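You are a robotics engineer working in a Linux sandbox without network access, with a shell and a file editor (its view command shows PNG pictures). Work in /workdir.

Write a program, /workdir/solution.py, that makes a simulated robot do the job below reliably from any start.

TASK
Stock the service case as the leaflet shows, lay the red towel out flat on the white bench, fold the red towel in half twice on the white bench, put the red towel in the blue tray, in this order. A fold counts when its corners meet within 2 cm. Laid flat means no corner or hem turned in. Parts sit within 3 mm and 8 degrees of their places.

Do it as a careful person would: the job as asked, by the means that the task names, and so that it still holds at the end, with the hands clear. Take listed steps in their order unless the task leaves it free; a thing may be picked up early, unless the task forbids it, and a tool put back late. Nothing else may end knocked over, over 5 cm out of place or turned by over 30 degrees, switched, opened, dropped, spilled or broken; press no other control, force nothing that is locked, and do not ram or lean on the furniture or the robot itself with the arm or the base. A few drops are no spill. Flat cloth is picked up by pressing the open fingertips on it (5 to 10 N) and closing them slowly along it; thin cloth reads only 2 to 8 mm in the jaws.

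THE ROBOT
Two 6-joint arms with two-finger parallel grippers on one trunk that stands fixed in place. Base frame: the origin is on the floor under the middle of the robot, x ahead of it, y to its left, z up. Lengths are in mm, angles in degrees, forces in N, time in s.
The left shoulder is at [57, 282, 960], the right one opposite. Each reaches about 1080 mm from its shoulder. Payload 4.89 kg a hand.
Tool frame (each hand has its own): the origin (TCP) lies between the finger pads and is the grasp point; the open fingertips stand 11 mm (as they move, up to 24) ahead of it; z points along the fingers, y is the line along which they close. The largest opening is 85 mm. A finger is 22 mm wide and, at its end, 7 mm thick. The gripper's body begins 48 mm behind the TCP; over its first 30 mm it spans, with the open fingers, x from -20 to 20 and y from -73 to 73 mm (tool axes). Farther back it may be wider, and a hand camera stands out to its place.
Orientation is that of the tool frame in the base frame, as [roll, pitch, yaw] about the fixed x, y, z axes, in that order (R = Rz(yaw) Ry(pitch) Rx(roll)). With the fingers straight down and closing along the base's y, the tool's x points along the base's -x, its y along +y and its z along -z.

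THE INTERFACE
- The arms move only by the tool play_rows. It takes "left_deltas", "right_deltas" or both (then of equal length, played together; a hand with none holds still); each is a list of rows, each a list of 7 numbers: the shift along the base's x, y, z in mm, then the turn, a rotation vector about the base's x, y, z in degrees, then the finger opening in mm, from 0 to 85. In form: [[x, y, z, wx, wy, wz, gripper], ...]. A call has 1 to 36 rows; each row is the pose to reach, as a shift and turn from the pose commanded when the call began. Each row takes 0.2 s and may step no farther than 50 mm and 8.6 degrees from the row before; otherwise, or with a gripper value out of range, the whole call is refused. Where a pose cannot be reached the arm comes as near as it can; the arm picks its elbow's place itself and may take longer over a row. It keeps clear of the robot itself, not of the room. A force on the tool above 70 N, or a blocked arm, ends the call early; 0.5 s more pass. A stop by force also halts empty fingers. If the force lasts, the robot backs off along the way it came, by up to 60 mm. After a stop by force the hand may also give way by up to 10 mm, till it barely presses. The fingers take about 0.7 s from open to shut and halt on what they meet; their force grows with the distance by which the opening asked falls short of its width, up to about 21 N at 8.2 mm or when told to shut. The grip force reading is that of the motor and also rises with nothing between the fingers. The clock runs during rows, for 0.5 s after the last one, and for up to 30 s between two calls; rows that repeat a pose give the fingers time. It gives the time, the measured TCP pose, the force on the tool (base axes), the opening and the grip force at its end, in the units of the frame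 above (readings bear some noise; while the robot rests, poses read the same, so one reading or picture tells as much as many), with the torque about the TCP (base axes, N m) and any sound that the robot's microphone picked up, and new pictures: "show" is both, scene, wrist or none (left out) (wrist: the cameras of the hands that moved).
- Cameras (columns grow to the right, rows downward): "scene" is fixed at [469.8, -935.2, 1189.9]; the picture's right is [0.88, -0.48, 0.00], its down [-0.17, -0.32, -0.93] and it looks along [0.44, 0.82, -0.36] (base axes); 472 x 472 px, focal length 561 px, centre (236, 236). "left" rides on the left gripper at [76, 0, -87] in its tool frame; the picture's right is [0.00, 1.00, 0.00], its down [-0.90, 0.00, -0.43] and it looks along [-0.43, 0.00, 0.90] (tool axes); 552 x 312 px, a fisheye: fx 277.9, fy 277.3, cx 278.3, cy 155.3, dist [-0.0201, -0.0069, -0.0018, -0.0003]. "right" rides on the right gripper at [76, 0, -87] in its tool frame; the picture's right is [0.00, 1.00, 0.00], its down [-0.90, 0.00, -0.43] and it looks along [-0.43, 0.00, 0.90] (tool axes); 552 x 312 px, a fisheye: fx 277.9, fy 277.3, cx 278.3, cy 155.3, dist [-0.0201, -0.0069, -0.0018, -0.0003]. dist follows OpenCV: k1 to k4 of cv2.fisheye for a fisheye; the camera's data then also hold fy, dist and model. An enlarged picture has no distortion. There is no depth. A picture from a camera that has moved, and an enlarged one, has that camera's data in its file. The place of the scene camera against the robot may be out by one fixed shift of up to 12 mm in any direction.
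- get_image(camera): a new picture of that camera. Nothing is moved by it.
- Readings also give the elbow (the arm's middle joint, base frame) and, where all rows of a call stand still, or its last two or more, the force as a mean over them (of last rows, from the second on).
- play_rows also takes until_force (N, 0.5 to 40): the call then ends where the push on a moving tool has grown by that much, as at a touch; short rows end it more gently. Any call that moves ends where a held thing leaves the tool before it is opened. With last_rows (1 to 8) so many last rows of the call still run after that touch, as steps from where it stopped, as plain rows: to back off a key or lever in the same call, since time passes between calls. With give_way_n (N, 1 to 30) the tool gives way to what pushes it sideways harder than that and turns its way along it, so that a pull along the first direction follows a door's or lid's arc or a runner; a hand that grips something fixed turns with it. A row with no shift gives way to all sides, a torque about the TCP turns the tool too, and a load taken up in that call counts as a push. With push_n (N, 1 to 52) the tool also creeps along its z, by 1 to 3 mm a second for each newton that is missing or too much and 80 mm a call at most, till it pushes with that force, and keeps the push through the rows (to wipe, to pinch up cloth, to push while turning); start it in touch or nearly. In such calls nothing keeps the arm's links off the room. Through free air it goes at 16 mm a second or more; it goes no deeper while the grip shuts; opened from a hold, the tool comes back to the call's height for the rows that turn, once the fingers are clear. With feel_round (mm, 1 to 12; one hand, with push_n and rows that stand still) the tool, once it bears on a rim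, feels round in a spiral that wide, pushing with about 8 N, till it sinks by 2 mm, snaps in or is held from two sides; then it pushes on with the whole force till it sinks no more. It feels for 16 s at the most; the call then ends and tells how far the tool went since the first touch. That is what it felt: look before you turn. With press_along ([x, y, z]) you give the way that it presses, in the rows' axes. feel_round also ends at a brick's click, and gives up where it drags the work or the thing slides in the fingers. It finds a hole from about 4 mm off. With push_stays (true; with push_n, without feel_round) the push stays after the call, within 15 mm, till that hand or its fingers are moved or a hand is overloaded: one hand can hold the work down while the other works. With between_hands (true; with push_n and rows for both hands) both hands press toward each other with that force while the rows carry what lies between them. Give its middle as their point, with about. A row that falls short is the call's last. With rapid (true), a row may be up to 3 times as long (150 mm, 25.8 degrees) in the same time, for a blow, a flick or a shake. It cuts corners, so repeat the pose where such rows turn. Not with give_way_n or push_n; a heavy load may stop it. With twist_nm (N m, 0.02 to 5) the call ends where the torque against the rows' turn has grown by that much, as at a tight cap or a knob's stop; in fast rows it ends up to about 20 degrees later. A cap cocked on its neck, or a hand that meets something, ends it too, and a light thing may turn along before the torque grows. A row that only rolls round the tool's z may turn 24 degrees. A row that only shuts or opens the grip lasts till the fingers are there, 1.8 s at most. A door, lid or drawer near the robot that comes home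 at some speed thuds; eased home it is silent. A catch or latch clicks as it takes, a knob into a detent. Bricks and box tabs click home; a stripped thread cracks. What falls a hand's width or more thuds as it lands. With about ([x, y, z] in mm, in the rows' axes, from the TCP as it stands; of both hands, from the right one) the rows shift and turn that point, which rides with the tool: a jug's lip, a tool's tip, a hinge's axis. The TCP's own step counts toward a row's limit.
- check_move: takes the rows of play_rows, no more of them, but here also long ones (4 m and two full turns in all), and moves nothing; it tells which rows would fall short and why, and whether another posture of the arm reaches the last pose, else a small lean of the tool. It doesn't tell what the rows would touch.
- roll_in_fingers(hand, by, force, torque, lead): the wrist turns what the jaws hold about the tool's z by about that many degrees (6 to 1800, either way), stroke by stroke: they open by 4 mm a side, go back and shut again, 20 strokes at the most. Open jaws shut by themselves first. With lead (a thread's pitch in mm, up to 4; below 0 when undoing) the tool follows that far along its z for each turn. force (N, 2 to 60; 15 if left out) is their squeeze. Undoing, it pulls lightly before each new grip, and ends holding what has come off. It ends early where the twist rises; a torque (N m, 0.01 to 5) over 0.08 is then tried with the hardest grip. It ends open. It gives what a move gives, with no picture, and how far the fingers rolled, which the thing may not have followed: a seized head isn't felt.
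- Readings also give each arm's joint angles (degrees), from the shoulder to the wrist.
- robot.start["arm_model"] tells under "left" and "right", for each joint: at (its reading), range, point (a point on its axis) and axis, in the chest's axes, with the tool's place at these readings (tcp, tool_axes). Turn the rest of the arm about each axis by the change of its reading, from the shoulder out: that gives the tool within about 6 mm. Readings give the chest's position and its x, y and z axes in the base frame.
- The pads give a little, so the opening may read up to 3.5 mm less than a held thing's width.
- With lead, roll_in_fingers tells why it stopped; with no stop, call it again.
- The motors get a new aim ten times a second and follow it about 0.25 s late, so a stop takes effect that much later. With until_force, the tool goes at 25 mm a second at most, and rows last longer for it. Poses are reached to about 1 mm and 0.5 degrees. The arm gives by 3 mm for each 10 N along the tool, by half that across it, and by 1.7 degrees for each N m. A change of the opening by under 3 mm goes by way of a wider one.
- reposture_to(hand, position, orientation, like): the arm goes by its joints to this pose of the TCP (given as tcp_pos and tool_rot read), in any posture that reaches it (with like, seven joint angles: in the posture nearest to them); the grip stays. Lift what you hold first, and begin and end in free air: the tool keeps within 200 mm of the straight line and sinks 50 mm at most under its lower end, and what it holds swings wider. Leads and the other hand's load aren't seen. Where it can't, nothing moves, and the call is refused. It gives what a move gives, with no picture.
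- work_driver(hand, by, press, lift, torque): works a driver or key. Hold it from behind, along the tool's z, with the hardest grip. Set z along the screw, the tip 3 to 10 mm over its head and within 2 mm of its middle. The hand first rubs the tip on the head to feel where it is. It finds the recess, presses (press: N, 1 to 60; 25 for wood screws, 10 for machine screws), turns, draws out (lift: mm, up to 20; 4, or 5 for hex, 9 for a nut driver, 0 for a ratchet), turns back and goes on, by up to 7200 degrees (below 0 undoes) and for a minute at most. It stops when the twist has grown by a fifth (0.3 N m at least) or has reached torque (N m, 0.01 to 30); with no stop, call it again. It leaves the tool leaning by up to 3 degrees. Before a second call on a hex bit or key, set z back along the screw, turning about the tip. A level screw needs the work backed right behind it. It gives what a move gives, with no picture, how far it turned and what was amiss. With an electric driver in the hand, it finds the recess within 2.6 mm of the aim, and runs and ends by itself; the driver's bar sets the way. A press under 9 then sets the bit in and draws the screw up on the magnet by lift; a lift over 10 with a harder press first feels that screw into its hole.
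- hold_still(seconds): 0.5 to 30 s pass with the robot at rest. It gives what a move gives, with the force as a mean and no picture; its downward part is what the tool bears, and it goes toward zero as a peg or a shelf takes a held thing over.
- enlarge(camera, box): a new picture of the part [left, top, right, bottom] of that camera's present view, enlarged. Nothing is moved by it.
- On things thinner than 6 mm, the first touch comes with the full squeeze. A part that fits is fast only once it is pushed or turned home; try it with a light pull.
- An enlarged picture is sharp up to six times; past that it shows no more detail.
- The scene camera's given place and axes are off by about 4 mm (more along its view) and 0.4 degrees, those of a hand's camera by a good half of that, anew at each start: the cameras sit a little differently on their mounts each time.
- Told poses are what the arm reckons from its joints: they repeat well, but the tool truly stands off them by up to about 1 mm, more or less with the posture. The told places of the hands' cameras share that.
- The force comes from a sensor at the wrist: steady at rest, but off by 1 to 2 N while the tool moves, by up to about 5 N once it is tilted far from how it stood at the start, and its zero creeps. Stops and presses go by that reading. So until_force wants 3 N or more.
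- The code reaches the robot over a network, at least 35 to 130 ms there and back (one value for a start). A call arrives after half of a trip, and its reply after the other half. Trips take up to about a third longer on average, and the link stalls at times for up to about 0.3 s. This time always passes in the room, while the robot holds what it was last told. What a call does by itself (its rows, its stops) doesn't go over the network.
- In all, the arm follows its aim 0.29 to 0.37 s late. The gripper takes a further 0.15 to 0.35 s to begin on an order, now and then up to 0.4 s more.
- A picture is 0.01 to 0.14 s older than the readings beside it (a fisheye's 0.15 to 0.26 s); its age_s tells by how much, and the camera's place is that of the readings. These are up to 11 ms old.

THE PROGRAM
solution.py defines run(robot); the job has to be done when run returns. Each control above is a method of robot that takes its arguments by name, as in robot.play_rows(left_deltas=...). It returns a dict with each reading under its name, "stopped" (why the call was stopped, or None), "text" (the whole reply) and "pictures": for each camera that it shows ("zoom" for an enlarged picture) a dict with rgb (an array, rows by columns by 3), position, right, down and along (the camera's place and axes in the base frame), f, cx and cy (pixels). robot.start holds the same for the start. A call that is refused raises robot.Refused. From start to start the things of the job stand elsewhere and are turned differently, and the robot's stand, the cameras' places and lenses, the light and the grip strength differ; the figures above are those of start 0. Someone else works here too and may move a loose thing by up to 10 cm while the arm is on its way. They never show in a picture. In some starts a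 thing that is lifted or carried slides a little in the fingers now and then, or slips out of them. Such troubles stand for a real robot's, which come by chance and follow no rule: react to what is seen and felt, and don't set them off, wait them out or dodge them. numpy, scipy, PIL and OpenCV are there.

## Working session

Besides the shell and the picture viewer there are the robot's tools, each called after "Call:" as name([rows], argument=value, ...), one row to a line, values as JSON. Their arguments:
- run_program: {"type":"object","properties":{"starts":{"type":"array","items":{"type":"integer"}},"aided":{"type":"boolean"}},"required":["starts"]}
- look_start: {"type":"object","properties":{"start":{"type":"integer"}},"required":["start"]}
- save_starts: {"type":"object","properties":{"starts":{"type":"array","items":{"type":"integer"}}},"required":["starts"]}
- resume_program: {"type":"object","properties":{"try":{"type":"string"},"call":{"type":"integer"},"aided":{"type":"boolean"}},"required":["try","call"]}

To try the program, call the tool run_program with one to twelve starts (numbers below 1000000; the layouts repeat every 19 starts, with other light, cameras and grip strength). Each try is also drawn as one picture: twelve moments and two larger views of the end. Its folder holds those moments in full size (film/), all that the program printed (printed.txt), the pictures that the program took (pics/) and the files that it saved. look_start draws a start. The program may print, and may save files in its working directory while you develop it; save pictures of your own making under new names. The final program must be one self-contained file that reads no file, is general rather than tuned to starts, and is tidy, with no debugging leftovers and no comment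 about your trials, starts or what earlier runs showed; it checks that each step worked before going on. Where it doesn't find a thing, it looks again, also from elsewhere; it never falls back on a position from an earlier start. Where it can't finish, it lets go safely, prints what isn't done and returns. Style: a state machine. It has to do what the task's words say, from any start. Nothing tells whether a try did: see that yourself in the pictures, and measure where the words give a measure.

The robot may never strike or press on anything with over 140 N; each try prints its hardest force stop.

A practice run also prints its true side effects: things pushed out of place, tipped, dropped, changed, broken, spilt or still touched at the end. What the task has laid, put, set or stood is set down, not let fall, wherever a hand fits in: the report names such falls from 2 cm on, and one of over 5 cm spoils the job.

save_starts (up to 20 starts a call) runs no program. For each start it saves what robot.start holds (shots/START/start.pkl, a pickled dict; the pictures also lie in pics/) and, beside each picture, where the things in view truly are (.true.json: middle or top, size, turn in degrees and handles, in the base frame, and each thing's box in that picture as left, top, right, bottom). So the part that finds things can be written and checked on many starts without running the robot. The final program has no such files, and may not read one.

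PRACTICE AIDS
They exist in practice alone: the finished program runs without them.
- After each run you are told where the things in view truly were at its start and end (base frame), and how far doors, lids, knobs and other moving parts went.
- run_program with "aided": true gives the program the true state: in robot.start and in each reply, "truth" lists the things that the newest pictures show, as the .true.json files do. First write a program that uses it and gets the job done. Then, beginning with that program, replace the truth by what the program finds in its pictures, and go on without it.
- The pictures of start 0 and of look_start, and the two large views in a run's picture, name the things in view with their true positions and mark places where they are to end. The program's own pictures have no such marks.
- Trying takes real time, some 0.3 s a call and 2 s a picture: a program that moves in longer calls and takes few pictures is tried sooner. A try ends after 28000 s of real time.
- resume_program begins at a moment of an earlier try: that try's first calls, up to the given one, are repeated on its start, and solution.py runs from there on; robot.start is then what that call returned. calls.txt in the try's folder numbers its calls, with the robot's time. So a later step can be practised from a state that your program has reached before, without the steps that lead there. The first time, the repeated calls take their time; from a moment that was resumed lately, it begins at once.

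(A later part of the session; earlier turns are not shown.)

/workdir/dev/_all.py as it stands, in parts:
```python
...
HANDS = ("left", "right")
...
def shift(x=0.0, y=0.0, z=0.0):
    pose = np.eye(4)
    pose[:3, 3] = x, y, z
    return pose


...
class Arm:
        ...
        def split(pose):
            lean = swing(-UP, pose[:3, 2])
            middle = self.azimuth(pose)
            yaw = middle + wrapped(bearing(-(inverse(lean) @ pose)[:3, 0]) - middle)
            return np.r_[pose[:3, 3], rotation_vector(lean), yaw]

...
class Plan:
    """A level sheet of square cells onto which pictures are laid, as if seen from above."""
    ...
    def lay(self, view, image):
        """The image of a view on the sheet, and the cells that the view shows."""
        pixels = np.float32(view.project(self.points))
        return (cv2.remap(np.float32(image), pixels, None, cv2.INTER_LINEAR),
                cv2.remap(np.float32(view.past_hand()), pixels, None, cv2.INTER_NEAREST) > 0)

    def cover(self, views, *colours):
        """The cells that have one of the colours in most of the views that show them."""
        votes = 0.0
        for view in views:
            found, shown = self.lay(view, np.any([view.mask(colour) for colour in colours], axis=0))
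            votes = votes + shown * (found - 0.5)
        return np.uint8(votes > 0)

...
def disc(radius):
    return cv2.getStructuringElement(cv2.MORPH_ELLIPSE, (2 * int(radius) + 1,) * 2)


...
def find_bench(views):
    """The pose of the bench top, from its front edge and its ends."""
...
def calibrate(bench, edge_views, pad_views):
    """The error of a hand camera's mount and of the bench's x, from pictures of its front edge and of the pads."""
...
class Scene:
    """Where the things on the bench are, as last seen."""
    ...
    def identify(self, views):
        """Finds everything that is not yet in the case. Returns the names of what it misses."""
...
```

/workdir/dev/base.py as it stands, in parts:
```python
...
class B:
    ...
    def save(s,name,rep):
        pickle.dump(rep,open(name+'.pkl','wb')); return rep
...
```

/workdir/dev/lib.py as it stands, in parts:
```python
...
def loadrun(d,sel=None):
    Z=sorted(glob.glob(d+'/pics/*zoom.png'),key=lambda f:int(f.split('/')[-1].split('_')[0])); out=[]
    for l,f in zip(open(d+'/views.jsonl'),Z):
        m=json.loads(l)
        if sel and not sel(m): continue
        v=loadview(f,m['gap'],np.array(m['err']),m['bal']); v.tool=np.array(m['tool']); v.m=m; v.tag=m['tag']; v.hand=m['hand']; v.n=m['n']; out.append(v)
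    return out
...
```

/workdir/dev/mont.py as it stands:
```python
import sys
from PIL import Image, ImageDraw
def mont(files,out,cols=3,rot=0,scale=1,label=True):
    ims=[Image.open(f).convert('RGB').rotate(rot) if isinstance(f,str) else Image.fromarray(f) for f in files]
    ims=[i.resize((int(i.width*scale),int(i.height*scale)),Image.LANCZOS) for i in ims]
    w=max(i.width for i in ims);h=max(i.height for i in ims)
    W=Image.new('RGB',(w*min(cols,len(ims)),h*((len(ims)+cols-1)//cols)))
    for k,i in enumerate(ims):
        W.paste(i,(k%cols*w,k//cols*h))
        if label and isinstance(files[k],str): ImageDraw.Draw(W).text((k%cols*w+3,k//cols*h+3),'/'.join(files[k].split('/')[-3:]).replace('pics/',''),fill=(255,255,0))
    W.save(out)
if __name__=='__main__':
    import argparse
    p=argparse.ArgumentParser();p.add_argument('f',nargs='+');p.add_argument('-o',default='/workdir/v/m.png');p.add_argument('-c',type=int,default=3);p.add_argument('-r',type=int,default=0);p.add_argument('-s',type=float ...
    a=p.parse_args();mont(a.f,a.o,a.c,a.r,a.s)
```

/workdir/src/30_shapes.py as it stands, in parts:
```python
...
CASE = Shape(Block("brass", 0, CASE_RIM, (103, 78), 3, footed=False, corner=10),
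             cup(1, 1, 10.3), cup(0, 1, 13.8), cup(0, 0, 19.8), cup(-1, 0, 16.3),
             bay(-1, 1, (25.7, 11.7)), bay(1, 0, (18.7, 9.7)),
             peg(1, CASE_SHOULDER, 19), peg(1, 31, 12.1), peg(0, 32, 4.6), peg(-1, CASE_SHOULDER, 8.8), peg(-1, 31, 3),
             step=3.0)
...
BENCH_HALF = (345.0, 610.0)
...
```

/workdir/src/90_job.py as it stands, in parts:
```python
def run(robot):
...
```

Call:
run_program(starts=[38,39,41,42,44,45,46,47], aided=true)

```text
start 38: the program ran to its end; ended at 412 s after 267 calls; force stops 0; side effects: none; picture: runs/031_start38/film.png
truly, at the start (base frame, mm): service case middle [961.0, -314.0, 756.0], turned -79.0 degrees; belt carton middle [800.0, -22.0, 775.0], turned -78.0 degrees; rod oil bottle middle [721.0, -459.0, 778.0], turned 40.0 degrees; swab tube middle [913.0, -152.0, 781.0], turned -69.0 degrees; spare feed motor middle [811.0, -377.0, 769.0], turned -75.0 degrees; grease pot middle [824.0, -121.0, 758.0], turned 66.0 degrees; fuse carton middle [728.0, -394.0, 760.0], turned 48.0 degrees; flanged idler middle [607.0, -190.0, 749.0], turned 99.0 degrees; idler spring middle [670.0, -255.0, 761.0], turned 166.0 degrees; small tape roll middle [728.0, -159.0, 749.0], turned 157.0 degrees; red towel middle [759.0, 352.0, 760.0], its own corners [[718.0, 371.0, 741.0], [713.0, 229.0, 746.0], [801.0, 264.0, 773.0], [848.0, 452.0, 741.0]], 29% lying open; white bench top [945.0, 50.0, 740.0], turned -90.0 degrees; blue tray top [1090.0, 406.0, 744.0], turned -107.0 degrees; spring stand middle [655.0, -375.0, 749.0], turned 0.0 degrees
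truly, at the end (base frame, mm): service case middle [961.0, -314.0, 756.0], turned -79.0 degrees; belt carton middle [994.0, -242.0, 780.0], turned -79.0 degrees; rod oil bottle middle [1007.0, -306.0, 783.0], turned 38.0 degrees; swab tube middle [1018.0, -368.0, 786.0], turned -82.0 degrees; spare feed motor middle [948.0, -251.0, 774.0], turned -71.0 degrees; grease pot middle [960.0, -314.0, 763.0], turned 100.0 degrees; fuse carton middle [972.0, -377.0, 765.0], turned 101.0 degrees; flanged idler middle [902.0, -260.0, 766.0], turned 94.0 degrees; idler spring middle [914.0, -323.0, 766.0], turned 160.0 degrees; small tape roll middle [926.0, -386.0, 766.0], turned 146.0 degrees; red towel middle [759.0, 352.0, 760.0], its own corners [[718.0, 371.0, 741.0], [713.0, 229.0, 746.0], [801.0, 264.0, 773.0], [848.0, 452.0, 741.0]], 29% lying open; white bench top [945.0, 50.0, 740.0], turned -90.0 degrees; blue tray top [1090.0, 406.0, 744.0], turned -107.0 degrees; case leaflet middle [1177.0, -245.0, 873.0], turned -91.0 degrees; spring stand middle [655.0, -375.0, 749.0], turned 0.0 degrees
[]

start 39: the program did not end by itself; ended at 32 s after 45 calls; force stops 0; side effects: none; picture: runs/031_start39/film.png
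truly, at the start (base frame, mm): service case middle [914.0, -401.0, 756.0], turned 98.0 degrees; belt carton middle [660.0, -487.0, 775.0], turned -102.0 degrees; rod oil bottle middle [696.0, -93.0, 778.0], turned 159.0 degrees; swab tube middle [813.0, -169.0, 781.0], turned -68.0 degrees; spare feed motor middle [883.0, -123.0, 769.0], turned -146.0 degrees; grease pot middle [774.0, -358.0, 758.0], turned -99.0 degrees; fuse carton middle [648.0, -161.0, 760.0], turned 15.0 degrees; flanged idler middle [754.0, -468.0, 749.0], turned -153.0 degrees; idler spring middle [725.0, -166.0, 761.0], turned 46.0 degrees; small tape roll middle [713.0, -272.0, 749.0], turned 177.0 degrees; red towel middle [751.0, 323.0, 760.0], its own corners [[713.0, 338.0, 741.0], [693.0, 201.0, 742.0], [776.0, 234.0, 776.0], [816.0, 439.0, 741.0]], 34% lying open; white bench top [945.0, 50.0, 740.0], turned -90.0 degrees; blue tray top [1107.0, 302.0, 744.0], turned -85.0 degrees; spring stand middle [655.0, -375.0, 749.0], turned 0.0 degrees
truly, at the end (base frame, mm): service case middle [914.0, -401.0, 756.0], turned 98.0 degrees; belt carton middle [660.0, -487.0, 775.0], turned -102.0 degrees; rod oil bottle middle [696.0, -93.0, 778.0], turned 159.0 degrees; swab tube middle [813.0, -169.0, 781.0], turned -68.0 degrees; spare feed motor middle [883.0, -123.0, 769.0], turned -146.0 degrees; grease pot middle [774.0, -358.0, 758.0], turned -99.0 degrees; fuse carton middle [648.0, -161.0, 760.0], turned 15.0 degrees; flanged idler middle [754.0, -468.0, 749.0], turned -153.0 degrees; idler spring middle [725.0, -166.0, 761.0], turned 46.0 degrees; small tape roll middle [713.0, -272.0, 749.0], turned 177.0 degrees; red towel middle [751.0, 323.0, 760.0], its own corners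 [[713.0, 338.0, 741.0], [693.0, 201.0, 742.0], [776.0, 234.0, 776.0], [816.0, 439.0, 741.0]], 34% lying open; white bench top [945.0, 50.0, 740.0], turned -90.0 degrees; blue tray top [1107.0, 302.0, 744.0], turned -85.0 degrees; spring stand middle [655.0, -375.0, 749.0], turned 0.0 degrees

start 41: the program ran to its end; ended at 486 s after 306 calls; force stops 0; side effects: none; picture: runs/031_start41/film.png
truly, at the start (base frame, mm): service case middle [913.0, -366.0, 756.0], turned -88.0 degrees; belt carton middle [662.0, -255.0, 775.0], turned -160.0 degrees; rod oil bottle middle [759.0, -505.0, 778.0], turned -152.0 degrees; swab tube middle [774.0, -167.0, 781.0], turned -131.0 degrees; spare feed motor middle [687.0, -145.0, 769.0], turned 1.0 degrees; grease pot middle [765.0, -386.0, 758.0], turned -159.0 degrees; fuse carton middle [858.0, -544.0, 760.0], turned -18.0 degrees; flanged idler middle [640.0, -134.0, 749.0], turned 87.0 degrees; idler spring middle [771.0, -453.0, 761.0], turned -4.0 degrees; small tape roll middle [689.0, -341.0, 749.0], turned -131.0 degrees; red towel middle [745.0, 343.0, 759.0], its own corners [[707.0, 375.0, 741.0], [697.0, 231.0, 741.0], [747.0, 250.0, 771.0], [821.0, 461.0, 741.0]], 30% lying open; blue tray top [1066.0, 171.0, 744.0], turned -103.0 degrees; spring stand middle [655.0, -475.0, 749.0], turned 0.0 degrees
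truly, at the end (base frame, mm): service case middle [913.0, -366.0, 756.0], turned -88.0 degrees; belt carton middle [958.0, -300.0, 780.0], turned -88.0 degrees; rod oil bottle middle [960.0, -364.0, 783.0], turned -166.0 degrees; swab tube middle [962.0, -428.0, 786.0], turned -148.0 degrees; spare feed motor middle [912.0, -302.0, 774.0], turned -7.0 degrees; grease pot middle [913.0, -366.0, 763.0], turned -88.0 degrees; fuse carton middle [915.0, -430.0, 765.0], turned -88.0 degrees; flanged idler middle [865.0, -303.0, 766.0], turned 79.0 degrees; idler spring middle [866.0, -367.0, 766.0], turned 10.0 degrees; small tape roll middle [869.0, -431.0, 766.0], turned -146.0 degrees; red towel middle [745.0, 343.0, 759.0], its own corners [[707.0, 375.0, 741.0], [697.0, 231.0, 741.0], [747.0, 250.0, 771.0], [821.0, 461.0, 741.0]], 30% lying open; white bench top [945.0, -50.0, 740.0], turned -90.0 degrees; blue tray top [1066.0, 171.0, 744.0], turned -103.0 degrees; case leaflet middle [1153.0, -283.0, 873.0], turned -96.0 degrees; spring stand middle [655.0, -475.0, 749.0], turned 0.0 degrees
[]
TROUBLE small tape roll 313.3 moved
[]

start 42: the program ran to its end; ended at 402 s after 264 calls; force stops 0; side effects: none; picture: runs/031_start42/film.png
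truly, at the start (base frame, mm): service case middle [973.0, -327.0, 756.0], turned -90.0 degrees; belt carton middle [668.0, -299.0, 775.0], turned -82.0 degrees; rod oil bottle middle [727.0, -502.0, 778.0], turned -81.0 degrees; swab tube middle [809.0, -198.0, 781.0], turned -79.0 degrees; spare feed motor middle [844.0, -319.0, 769.0], turned 168.0 degrees; grease pot middle [812.0, -20.0, 758.0], turned 72.0 degrees; fuse carton middle [708.0, -120.0, 760.0], turned -168.0 degrees; flanged idler middle [741.0, -347.0, 749.0], turned -152.0 degrees; idler spring middle [728.0, 28.0, 761.0], turned 138.0 degrees; small tape roll middle [708.0, -203.0, 749.0], turned 125.0 degrees; red towel middle [744.0, 381.0, 759.0], its own corners [[711.0, 394.0, 741.0], [708.0, 256.0, 748.0], [761.0, 292.0, 772.0], [832.0, 489.0, 741.0]], 27% lying open; white bench top [945.0, 50.0, 740.0], turned -90.0 degrees; blue tray top [990.0, 341.0, 744.0], turned -97.0 degrees; spring stand middle [655.0, -375.0, 749.0], turned 0.0 degrees
truly, at the end (base frame, mm): service case middle [973.0, -327.0, 756.0], turned -90.0 degrees; belt carton middle [1020.0, -263.0, 780.0], turned -90.0 degrees; rod oil bottle middle [1021.0, -327.0, 783.0], turned -85.0 degrees; swab tube middle [1019.0, -391.0, 786.0], turned -85.0 degrees; spare feed motor middle [973.0, -263.0, 774.0], turned 170.0 degrees; grease pot middle [973.0, -327.0, 763.0], turned 90.0 degrees; fuse carton middle [973.0, -391.0, 765.0], turned 89.0 degrees; flanged idler middle [927.0, -262.0, 766.0], turned -145.0 degrees; idler spring middle [926.0, -327.0, 766.0], turned 116.0 degrees; small tape roll middle [926.0, -391.0, 766.0], turned 100.0 degrees; red towel middle [744.0, 381.0, 759.0], its own corners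 [[711.0, 394.0, 741.0], [708.0, 256.0, 748.0], [761.0, 292.0, 772.0], [832.0, 489.0, 741.0]], 27% lying open; white bench top [945.0, 50.0, 740.0], turned -90.0 degrees; blue tray top [990.0, 341.0, 744.0], turned -97.0 degrees; case leaflet middle [1169.0, -280.0, 873.0], turned -90.0 degrees; spring stand middle [655.0, -375.0, 749.0], turned 0.0 degrees
[]

start 44: the program ran to its end; ended at 401 s after 265 calls; force stops 0; side effects: none; picture: runs/031_start44/film.png
truly, at the start (base frame, mm): service case middle [967.0, -349.0, 756.0], turned 90.0 degrees; belt carton middle [715.0, -457.0, 775.0], turned -79.0 degrees; rod oil bottle middle [829.0, -471.0, 778.0], turned -118.0 degrees; swab tube middle [885.0, -149.0, 781.0], turned -75.0 degrees; spare feed motor middle [662.0, -487.0, 769.0], turned -104.0 degrees; grease pot middle [818.0, -370.0, 758.0], turned -28.0 degrees; fuse carton middle [904.0, -62.0, 760.0], turned 157.0 degrees; flanged idler middle [730.0, -62.0, 749.0], turned -160.0 degrees; idler spring middle [704.0, -318.0, 761.0], turned -51.0 degrees; small tape roll middle [648.0, -237.0, 749.0], turned -89.0 degrees; red towel middle [757.0, 378.0, 760.0], its own corners [[733.0, 397.0, 741.0], [716.0, 263.0, 745.0], [772.0, 313.0, 771.0], [815.0, 507.0, 741.0]], 25% lying open; white bench top [945.0, 50.0, 740.0], turned -90.0 degrees; blue tray top [1097.0, 399.0, 744.0], turned -119.0 degrees; spring stand middle [655.0, -375.0, 749.0], turned 0.0 degrees
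truly, at the end (base frame, mm): service case middle [967.0, -349.0, 756.0], turned 90.0 degrees; belt carton middle [920.0, -413.0, 780.0], turned -90.0 degrees; rod oil bottle middle [920.0, -349.0, 783.0], turned -69.0 degrees; swab tube middle [920.0, -286.0, 786.0], turned -81.0 degrees; spare feed motor middle [967.0, -414.0, 774.0], turned -94.0 degrees; grease pot middle [967.0, -349.0, 763.0], turned -90.0 degrees; fuse carton middle [967.0, -285.0, 765.0], turned 91.0 degrees; flanged idler middle [1015.0, -413.0, 766.0], turned 168.0 degrees; idler spring middle [1014.0, -349.0, 766.0], turned -42.0 degrees; small tape roll middle [1014.0, -285.0, 766.0], turned -84.0 degrees; red towel middle [757.0, 378.0, 760.0], its own corners [[733.0, 397.0, 741.0], [716.0, 263.0, 745.0], [772.0, 313.0, 771.0], [815.0, 507.0, 741.0]], 25% lying open; white bench top [945.0, 50.0, 740.0], turned -90.0 degrees; blue tray top [1097.0, 399.0, 744.0], turned -119.0 degrees; case leaflet middle [1172.0, -249.0, 873.0], turned -88.0 degrees; spring stand middle [655.0, -375.0, 749.0], turned 0.0 degrees
[]

start 45: the program ran to its end; ended at 406 s after 266 calls; force stops 0; side effects: none; picture: runs/031_start45/film.png
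truly, at the start (base frame, mm): service case middle [930.0, -302.0, 756.0], turned -99.0 degrees; belt carton middle [731.0, -192.0, 775.0], turned 175.0 degrees; rod oil bottle middle [655.0, -300.0, 778.0], turned 163.0 degrees; swab tube middle [795.0, -215.0, 781.0], turned -74.0 degrees; spare feed motor middle [741.0, -379.0, 769.0], turned -127.0 degrees; grease pot middle [745.0, -135.0, 758.0], turned 97.0 degrees; fuse carton middle [746.0, -451.0, 760.0], turned -68.0 degrees; flanged idler middle [770.0, -509.0, 749.0], turned 178.0 degrees; idler spring middle [674.0, -376.0, 761.0], turned 69.0 degrees; small tape roll middle [888.0, -495.0, 749.0], turned -76.0 degrees; red towel middle [752.0, 257.0, 760.0], its own corners [[727.0, 271.0, 741.0], [724.0, 138.0, 741.0], [754.0, 185.0, 769.0], [822.0, 366.0, 741.0]], 25% lying open; white bench top [945.0, -50.0, 740.0], turned -90.0 degrees; blue tray top [1008.0, 332.0, 744.0], turned -112.0 degrees; spring stand middle [655.0, -475.0, 749.0], turned 0.0 degrees; blue tray middle [1008.0, 332.0, 755.0], turned -112.0 degrees
truly, at the end (base frame, mm): service case middle [930.0, -302.0, 756.0], turned -99.0 degrees; belt carton middle [986.0, -246.0, 780.0], turned 81.0 degrees; rod oil bottle middle [976.0, -310.0, 783.0], turned -156.0 degrees; swab tube middle [965.0, -373.0, 786.0], turned -92.0 degrees; spare feed motor middle [941.0, -239.0, 774.0], turned -113.0 degrees; grease pot middle [930.0, -302.0, 763.0], turned 80.0 degrees; fuse carton middle [920.0, -364.0, 765.0], turned -100.0 degrees; flanged idler middle [894.0, -231.0, 766.0], turned -176.0 degrees; idler spring middle [884.0, -294.0, 766.0], turned 79.0 degrees; small tape roll middle [873.0, -358.0, 766.0], turned -85.0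 degrees; red towel middle [752.0, 257.0, 760.0], its own corners [[727.0, 271.0, 741.0], [724.0, 138.0, 741.0], [754.0, 185.0, 769.0], [822.0, 366.0, 741.0]], 25% lying open; white bench top [945.0, -50.0, 740.0], turned -90.0 degrees; blue tray top [1008.0, 332.0, 744.0], turned -112.0 degrees; case leaflet middle [1183.0, -360.0, 873.0], turned -90.0 degrees; spring stand middle [655.0, -475.0, 749.0], turned 0.0 degrees
[]

start 46: the program crashed; ended at 34 s after 45 calls; force stops 0; side effects: none; picture: runs/031_start46/film.png
truly, at the start (base frame, mm): service case middle [956.0, -264.0, 756.0], turned 83.0 degrees; belt carton middle [857.0, -3.0, 775.0], turned -86.0 degrees; rod oil bottle middle [663.0, -467.0, 778.0], turned -65.0 degrees; swab tube middle [788.0, -216.0, 781.0], turned -106.0 degrees; spare feed motor middle [798.0, -31.0, 769.0], turned -167.0 degrees; grease pot middle [724.0, -243.0, 758.0], turned 128.0 degrees; fuse carton middle [978.0, -431.0, 760.0], turned 169.0 degrees; flanged idler middle [709.0, -399.0, 749.0], turned 109.0 degrees; idler spring middle [616.0, -469.0, 761.0], turned -134.0 degrees; small tape roll middle [664.0, -83.0, 749.0], turned -78.0 degrees; red towel middle [717.0, 402.0, 759.0], its own corners [[696.0, 431.0, 741.0], [645.0, 311.0, 741.0], [715.0, 321.0, 767.0], [818.0, 500.0, 741.0]], 28% lying open; white bench top [945.0, 50.0, 740.0], turned -90.0 degrees; blue tray top [994.0, 432.0, 744.0], turned -95.0 degrees; spring stand middle [655.0, -375.0, 749.0], turned 0.0 degrees
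truly, at the end (base frame, mm): service case middle [956.0, -264.0, 756.0], turned 83.0 degrees; belt carton middle [857.0, -3.0, 775.0], turned -86.0 degrees; rod oil bottle middle [663.0, -467.0, 778.0], turned -65.0 degrees; swab tube middle [788.0, -216.0, 781.0], turned -106.0 degrees; spare feed motor middle [798.0, -31.0, 769.0], turned -167.0 degrees; grease pot middle [724.0, -243.0, 758.0], turned 128.0 degrees; fuse carton middle [978.0, -431.0, 760.0], turned 169.0 degrees; flanged idler middle [709.0, -399.0, 749.0], turned 109.0 degrees; idler spring middle [616.0, -469.0, 761.0], turned -134.0 degrees; small tape roll middle [664.0, -83.0, 749.0], turned -78.0 degrees; red towel middle [717.0, 402.0, 759.0], its own corners [[696.0, 431.0, 741.0], [645.0, 311.0, 741.0], [715.0, 321.0, 767.0], [818.0, 500.0, 741.0]], 28% lying open; white bench top [945.0, 50.0, 740.0], turned -90.0 degrees; blue tray top [994.0, 432.0, 744.0], turned -95.0 degrees; spring stand middle [655.0, -375.0, 749.0], turned 0.0 degrees
['case']
Traceback (most recent call last):
  File "solution.py", line 1521, in run
    views = scene.sweep(); scene.measure_bench(views); print(scene.identify(views)); del views; st.visit_case()
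                                                                                                ~~~~~~~~~~~~~^^
  File "solution.py", line 1144, in visit_case
    self.hand = "left" if case[1, 3] > 0 else "right"
                          ~~~~^^^^^^
TypeError: 'NoneType' object is not subscriptable

start 47: the program ran to its end; ended at 501 s after 303 calls; force stops 0; side effects: none; picture: runs/031_start47/film.png
truly, at the start (base frame, mm): service case middle [943.0, -306.0, 756.0], turned -176.0 degrees; belt carton middle [771.0, -352.0, 775.0], turned 62.0 degrees; rod oil bottle middle [727.0, -432.0, 778.0], turned 155.0 degrees; swab tube middle [797.0, -77.0, 781.0], turned -86.0 degrees; spare feed motor middle [841.0, -148.0, 769.0], turned 9.0 degrees; grease pot middle [895.0, -75.0, 758.0], turned -32.0 degrees; fuse carton middle [898.0, -449.0, 760.0], turned 147.0 degrees; flanged idler middle [713.0, -326.0, 749.0], turned -35.0 degrees; idler spring middle [763.0, -257.0, 761.0], turned 126.0 degrees; small tape roll middle [725.0, -167.0, 749.0], turned 172.0 degrees; red towel middle [756.0, 342.0, 759.0], its own corners [[718.0, 364.0, 741.0], [703.0, 218.0, 751.0], [777.0, 236.0, 753.0], [855.0, 437.0, 741.0]], 31% lying open; white bench top [945.0, 50.0, 740.0], turned -90.0 degrees; blue tray top [1051.0, 266.0, 744.0], turned -107.0 degrees; spring stand middle [655.0, -375.0, 749.0], turned 0.0 degrees
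truly, at the end (base frame, mm): service case middle [943.0, -306.0, 756.0], turned -176.0 degrees; belt carton middle [1010.0, -348.0, 780.0], turned 4.0 degrees; rod oil bottle middle [946.0, -353.0, 783.0], turned 153.0 degrees; swab tube middle [883.0, -357.0, 786.0], turned -110.0 degrees; spare feed motor middle [1007.0, -301.0, 774.0], turned -49.0 degrees; grease pot middle [943.0, -306.0, 763.0], turned -176.0 degrees; fuse carton middle [879.0, -311.0, 765.0], turned 4.0 degrees; flanged idler middle [1004.0, -254.0, 766.0], turned -76.0 degrees; idler spring middle [941.0, -259.0, 766.0], turned 78.0 degrees; small tape roll middle [876.0, -263.0, 766.0], turned 56.0 degrees; red towel middle [756.0, 342.0, 759.0], its own corners [[718.0, 364.0, 741.0], [703.0, 218.0, 751.0], [777.0, 236.0, 753.0], [855.0, 437.0, 741.0]], 31% lying open; white bench top [945.0, 50.0, 740.0], turned -90.0 degrees; blue tray top [1051.0, 266.0, 744.0], turned -107.0 degrees; case leaflet middle [1171.0, -314.0, 873.0], turned -90.0 degrees; spring stand middle [655.0, -375.0, 749.0], turned 0.0 degrees
[]
TROUBLE spare feed motor 267.1 moved
[]
```

```bash
cd /workdir; cat runs/031_start39/printed.txt | tail -3; cut -c1-150 runs/031_start39/log.txt; echo; cut -c1-150 runs/031_start46/log.txt | head -5; grep -c peck runs/031*/log.txt; grep -B3 -A1 "TROUBLE\|SLID" runs/031*/log.txt | cut -c1-170; cat runs/031*/log.txt | python3 -c "
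import sys,numpy as np,collections
d=collections.defaultdict(list)
for l in sys.stdin:
    w=l.split()
    if len(w)>6 and w[2]=='aim': d[' '.join(w[3:-4])].append([float(x) for x in w[-4:]])
np.set_printoptions(precision=2,suppress=True)
for k,v in d.items():
    v=np.array(v); e=v[:,:2]-v[:,2:]; print(k,v.mean(0),'need',e.mean(0),e.std(0))
"; free -m; dmesg 2>/dev/null | tail -3
```

```text
31.7 v36 mount left [1.2 1.2 3.4] [ 2.4 -0.2  0.1] 599.75
31.7 v36 mount right [-2.9  0.1 -0.1] [-3.2  2.1 -0.5] 599.77
31.7 v36 case 0.87 (array([ 913.4, -399.7]), 98.37763021708379)
31.7 v36 tray 0.71 (array([1104.3,  302.5]), -84.67814417638596)
31.7 v36 found swab tube 0.52 [ 813.1 -168.1]
31.7 v36 found rod oil bottle 0.63 [696.6 -92.1]
31.7 v36 found belt carton 0.51 [ 660.2 -486.5]

31.9 v36 mount left [-1.6  0.2  2.6] [ 0.2 -1.6  0.7] 600.16
31.9 v36 mount right [ 0.9  4.9 -1.6] [ 0.5 -0.   0.8] 598.51
31.9 v36 case 0.32 (array([ 962.6, -201.1]), 82.89801244353221)
31.9 v36 tray 0.65 (array([993.6, 430.6]), 84.74805127223374)
31.9 v36 found swab tube 0.56 [ 786.4 -216.5]
runs/031_start38/log.txt:9
runs/031_start39/log.txt:0
runs/031_start41/log.txt:11
runs/031_start42/log.txt:10
runs/031_start44/log.txt:9
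runs/031_start45/log.txt:9
runs/031_start46/log.txt:0
runs/031_start47/log.txt:9
runs/031_start41/log.txt-307.4 v91 seated spare feed motor 0.48 [ 0.8 -0. ] -0.01 E[-1.  -0.6  0.1] tilt 0.0/0.0 yaw 0
runs/031_start41/log.txt-307.4 v91 grasp small tape roll right 8 7 9.48 8.71
runs/031_start41/log.txt-313.3 v92 sight 0.0 [0.8 0.3] E[-77.9 -29.4   0.6] tilt 0.0/0.0 yaw -0
runs/031_start41/log.txt:313.3 v92 TROUBLE moved time: 313.3
runs/031_start41/log.txt-left_tcp_pos: [520.2, 469.9, 1049.5]
--
runs/031_start47/log.txt-258.4 v82 seated grease pot 0.52 [-0.3  0.5] -0.07 E[-0.  -0.5 -1.1] tilt 0.0/0.0 yaw -0
runs/031_start47/log.txt-258.4 v82 grasp spare feed motor right 24 32 9.49 8.46
runs/031_start47/log.txt-267.1 v83 sight 0.0 [4.9 1.9] E[ 17.8 -52.4  -1.7] tilt 0.0/0.0 yaw 0
runs/031_start47/log.txt:267.1 v83 TROUBLE moved time: 267.1
runs/031_start47/log.txt-left_tcp_pos: [519.5, 469.8, 1049.8]
--
runs/031_start47/log.txt-333.4 v109 sight 0.76 [0.1 0.3] E[-1.3 -0.3 -0. ] tilt 0.0/0.0 yaw 0
runs/031_start47/log.txt-336.9 v110 hold 0.67 E[-1.2 -0.4  0.1] tilt 0.5/0.0 yaw 0 H[ 5.1  0.7 29.4]
runs/031_start47/log.txt-343.2 v111 hold 0.46 E[-0.7  0.3  0.3] tilt 0.2/1.0 yaw 0 H[ 5.6  0.4 29.4]
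runs/031_start47/log.txt:343.2 v111 SLID 0.65 E[ 0.6 -1.5 -0.9] tilt 0.2/1.0 yaw 0
runs/031_start47/log.txt-343.2 v112 case 0.81 [ 0.1  0.6 -0.3] 739.7
swab tube [ 0.74  0.29 -0.31  0.07] need [1.05 0.22] [0.73 0.45]
rod oil bottle [ 0.35  0.29 -1.06  0.4 ] need [ 1.41 -0.11] [0.9  0.35]
belt carton [ 0.32  0.08 -0.45 -0.01] need [0.77 0.1 ] [0.7  0.24]
fuse carton [ 0.79 -0.1  -0.06 -0.33] need [0.85 0.23] [0.6  0.33]
grease pot [ 0.3  -0.48 -0.5  -0.39] need [ 0.8  -0.09] [0.47 0.39]
spare feed motor [ 0.15  0.02 -0.26  0.06] need [ 0.41 -0.04] [0.7  0.31]
small tape roll [ 0.87 -0.07 -0.22 -0.04] need [ 1.09 -0.03] [0.62 0.31]
idler spring [ 0.85 -0.34 -0.68  0.27] need [ 1.54 -0.61] [0.81 0.49]
flanged idler [ 0.3  -0.37 -0.13 -0.21] need [ 0.43 -0.16] [0.56 0.17]
               total        used        free      shared  buff/cache   available
Mem:            3984         363        3434          13         410        3621
Swap:              0           0           0
```

```bash
cd /workdir && cat dev/lib.py dev/t2.py dev/t3.py
```

```text
import glob,json,sys,os,pickle
sys.path.insert(0,'/workdir/dev')
exec(compile(''.join(open(f).read() for f in sorted(glob.glob('/workdir/src/*.py'))),'/workdir/dev/_all.py','exec'))
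open('/workdir/dev/_all.py','w').write(''.join(open(f).read() for f in sorted(glob.glob('/workdir/src/*.py'))))
from PIL import Image
from mont import mont
np.set_printoptions(precision=2,suppress=True,linewidth=170)
TOOLCAM=shift(76,0,-87); TOOLCAM[:3,:3]=np.array([[0,1,0],[-.9026,0,-.4305],[-.4305,0,.9026]]).T
def loadview(f,gap=85,mount=np.eye(4),balance=(1,1,1)):
    c=json.load(open(f[:-3]+'json')); c['rgb']=np.array(Image.open(f).convert('RGB'))
    v=View(c,None,None,gap,mount,balance); v.tool=v.told@inverse(TOOLCAM); v.file=f; return v
def draw(v,items,scale=1,gamma=.8,others=(),crop=None):
    im=cv2.resize((255*np.clip(v.rgb/255.,0,1)**gamma).astype(np.uint8),None,fx=scale,fy=scale,interpolation=cv2.INTER_CUBIC)
    for shape,pose in items:
        for u in v.project(placed(pose,v.outline(shape,pose,others)[0])):
            x,y=np.round((u+.5)*scale-.5).astype(int); im[y:y+1+(scale>1.4),x:x+1+(scale>1.4)]=(0,255,255)
    return np.ascontiguousarray(im[::-1,::-1])
def loadrun(d,sel=None):
    Z=sorted(glob.glob(d+'/pics/*zoom.png'),key=lambda f:int(f.split('/')[-1].split('_')[0])); out=[]
    for l,f in zip(open(d+'/views.jsonl'),Z):
        m=json.loads(l)
        if sel and not sel(m): continue
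        v=loadview(f,m['gap'],np.array(m['err']),m['bal']); v.tool=np.array(m['tool']); v.m=m; v.tag=m['tag']; v.hand=m['hand']; v.n=m['n']; out.append(v)
    return out
def truth(s):
    T={}
    for f in glob.glob(f'/workdir/shots/{s%19}/pics/*.true.json'):
        for t in json.load(open(f))['things']: T[t['name']]=t
    return T
def tpose(t): return shift(*(t.get('centre') or t['top'])[:2],740)@turn(z=t['yaw'])

def log(*a): print(*[round(float(x),2) if isinstance(x,(float,np.floating)) else x for x in a])
def true_error(*a): return ''
from lib import *
import time
def load(d):
    V=loadrun(d); S=[v for v in V if v.tag=='survey']; b=find_bench(S)
    for h in HANDS:
        M,_=calibrate(b,[],[v for v in V if v.tag=='pads' and v.hand==h and v.gap>80])
        for v in V:
            if v.hand==h: v.pose=v.told@M
    return V,S,b
if __name__=='__main__':
  for d in sorted(glob.glob('runs/006_*')):
    s=int(d.split('start')[1]); T=truth(s); V,S,b=load(d); t1=time.time()
    mc,c=find_container(CASE,('dark','brass'),b,S); mt,t=find_container(TRAY,('blue',),b,S)
    def err(P,n): return np.r_[(P-tpose(T[n]))[:2,3],wrapped(bearing(P[:3,0])-T[n]['yaw'],180)].round(1)
    print(s,'case',round(mc,2),err(c,'service case'),'tray',round(mt,2),err(t,'blue tray'))
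    t=tpose(T['blue tray'])
    for p,cv in zip(leaflet(),[v for v in V if v.tag=='close']):
        t1=time.time(); R=[]
        for sp in spots(p,b,S):
            vs=best_views(S,sp+p.shape.points[::10]); R.append(fit_part(p,upright_guesses(p,sp),vs,16))
        good=[r for r in R if length(err(r[1],p.name)[:2])<6]; bad=[r for r in R if length(err(r[1],p.name)[:2])>=6]
        g=max(good,key=lambda r:r[0],default=(0,np.eye(4))); w=max(bad,key=lambda r:r[0],default=(0,np.eye(4))); cl=fit_part(p,upright_guesses(p,tpose(T[p.name])[:3,3]+3*np.r_[1,1,0]),[cv],10)
        print('  %-16s %2d good %.2f %s bad %.2f %s | close %.2f %s %.1fs'%(p.name,len(R),g[0],err(g[1],p.name)[:2+(p.period>0)],w[0],np.int_(w[1][:2,3]),cl[0],err(cl[1],p.name)[:2+(p.period>0)],time.time()-t1))
from lib import *
ims=[]
for d in sorted(glob.glob('runs/006_*')):
    s=int(d.split('start')[1]); T=truth(s); S=loadrun(d,lambda m:m['tag']=='survey' and m['hand']=='left')
    t=T['red towel']; c=np.array(t['centre'])
    v=best_views(S,c+grid(120,40),1)[0]
    P=Plan(c,180,742,1.0); im,sh=P.lay(v,v.rgb); im=np.uint8(255*np.clip(im/255,0,1)**.7).copy()
    for k,q in enumerate(t['own_corners']):
        u=P.to_cells(v.on_plane(v.project(np.array(q)),742)).astype(int); cv2.circle(im,tuple(u),3,(0,255,255),-1); cv2.putText(im,'%d z%d'%(k,q[2]-740),tuple(u+4),0,.45,(0,0,0))
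    cv2.putText(im,str(s),(5,15),0,.5,(0,0,255)); ims.append(im)
mont(ims,'v/m.png',4)
```

```bash
cd /workdir && cat >> dev/lib.py <<'E'
def true_hold(*a): return ''
def survey(d):
    """Scene and survey views of a logged run."""
    d=glob.glob('runs/'+d+'*')[0]; M=[json.loads(l) for l in open(d+'/views.jsonl')]
    V=loadrun(d,lambda m:m['n']<36); S=V[:24]; b=find_bench(S); sc=Scene(None); ex=[]
    for h in HANDS:
        C=[v for v in V[24:] if v.hand==h]; E,x=calibrate(b,C[0::2],C[1::2]); ex.append(x)
        for v in S:
            if v.hand==h: v.pose=v.told@E
    sc.bench=shift(x=np.mean(ex))@b; sc.edge=sc.bench[0,3]-345
    return sc,S
E
cat > dev/t8.py <<'E'
from lib import *
import resource,time
rss=lambda: resource.getrusage(0).ru_maxrss//1024
print(rss()); sc,S=survey('031_start39'); print(rss()); t=time.time(); print(sc.identify(S)); print(rss(),time.time()-t)
sc,S=survey('031_start46'); b=sc.bench
plan=Plan(b[:3,3],BENCH_HALF,b[2,3]+0.6*CASE.height,3.0); cover=cv2.morphologyEx(plan.cover(S,'dark','brass'),cv2.MORPH_CLOSE,disc(2))
ims=[plan.lay(v,v.rgb) for v in S]; m=sum(i*s[...,None] for i,s in ims)/np.maximum(sum(s for i,s in ims),1)[...,None]
Image.fromarray(np.uint8(np.hstack([np.clip(m,0,255),np.dstack([cover*255]*3)]))).resize((920,814)).save('v/m.png')
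E
python3 dev/t8.py | cut -c1-100
```

```text
83
649
case 0.87 (array([ 913.37, -399.65]), 98.37763021708379)
tray 0.71 (array([1104.34,  302.45]), -84.67814417638596)
found swab tube 0.52 [ 813.06 -168.06]
found rod oil bottle 0.63 [696.56 -92.15]
found belt carton 0.51 [ 660.22 -486.53]
found fuse carton 0.57 [ 647.91 -159.87]
found grease pot 0.49 [ 773.99 -356.3 ]
found spare feed motor 0.75 [ 883.62 -121.68]
found small tape roll 0.67 [ 712.62 -270.98]
found idler spring 0.28 [ 724.41 -164.56]
found spring stand 0.7 [ 654.83 -373.65]
found flanged idler 0.71 [ 754.21 -466.3 ]
[]
649 22.21591019630432
```

View /workdir/v/m.png

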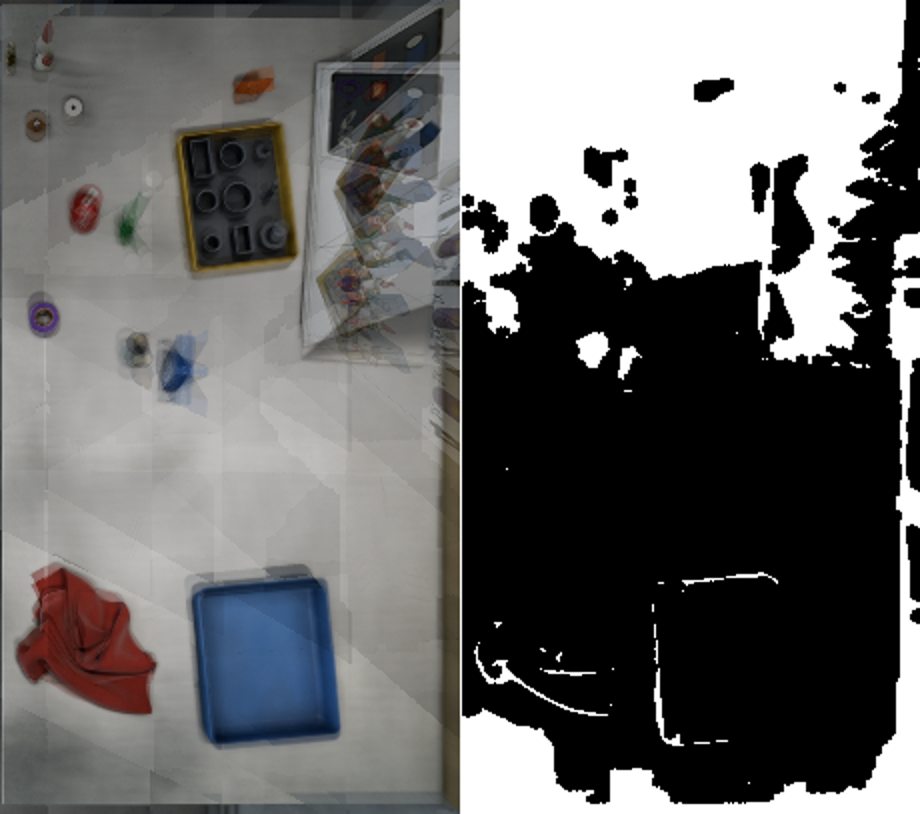

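```bash
cd /workdir && cat > dev/t9.py <<'E'
from lib import *
def pale(rgb):
    p=np.reshape(rgb,(-1,3)).astype(float); p=p[(np.ptp(p,axis=1)<0.35*p.max(1))&(p.min(1)>np.median(p.min(1)))]; return p.mean()
for d in sorted(glob.glob('runs/031*')+glob.glob('runs/027*')):
    S=loadrun(d,lambda m:m['n']<24)
    print(d[-7:],*[(int(pale(np.array(Image.open(d+'/pics/000_%s.png'%h).convert('RGB')))),[int(np.percentile(v.smooth.max(-1),85)) for v in S if v.hand==h][::2]) for h in HANDS])
E
python3 dev/t9.py
```

```text
start21 (169, [150, 190, 183, 168, 174, 180]) (169, [142, 168, 149, 204, 200, 173])
start24 (142, [151, 150, 157, 162, 165, 163]) (151, [76, 69, 60, 136, 133, 117])
start30 (178, [143, 203, 199, 158, 177, 174]) (176, [136, 147, 139, 208, 183, 181])
start37 (176, [170, 208, 196, 181, 207, 187]) (121, [116, 120, 123, 174, 154, 144])
start38 (225, [219, 254, 254, 244, 249, 254]) (179, [114, 132, 132, 186, 144, 165])
start39 (184, [175, 191, 202, 217, 211, 216]) (198, [112, 127, 108, 201, 177, 163])
start41 (143, [135, 156, 183, 162, 165, 160]) (159, [134, 147, 126, 220, 179, 193])
start42 (174, [194, 193, 199, 212, 212, 207]) (173, [130, 148, 123, 188, 171, 158])
start44 (209, [185, 210, 203, 206, 197, 201]) (183, [105, 111, 111, 170, 151, 162])
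start45 (187, [173, 192, 207, 195, 185, 183]) (170, [148, 147, 151, 186, 173, 177])
start46 (179, [201, 209, 192, 197, 208, 188]) (124, [86, 100, 90, 124, 132, 109])
start47 (182, [196, 214, 225, 214, 210, 213]) (183, [136, 167, 161, 213, 194, 186])
```

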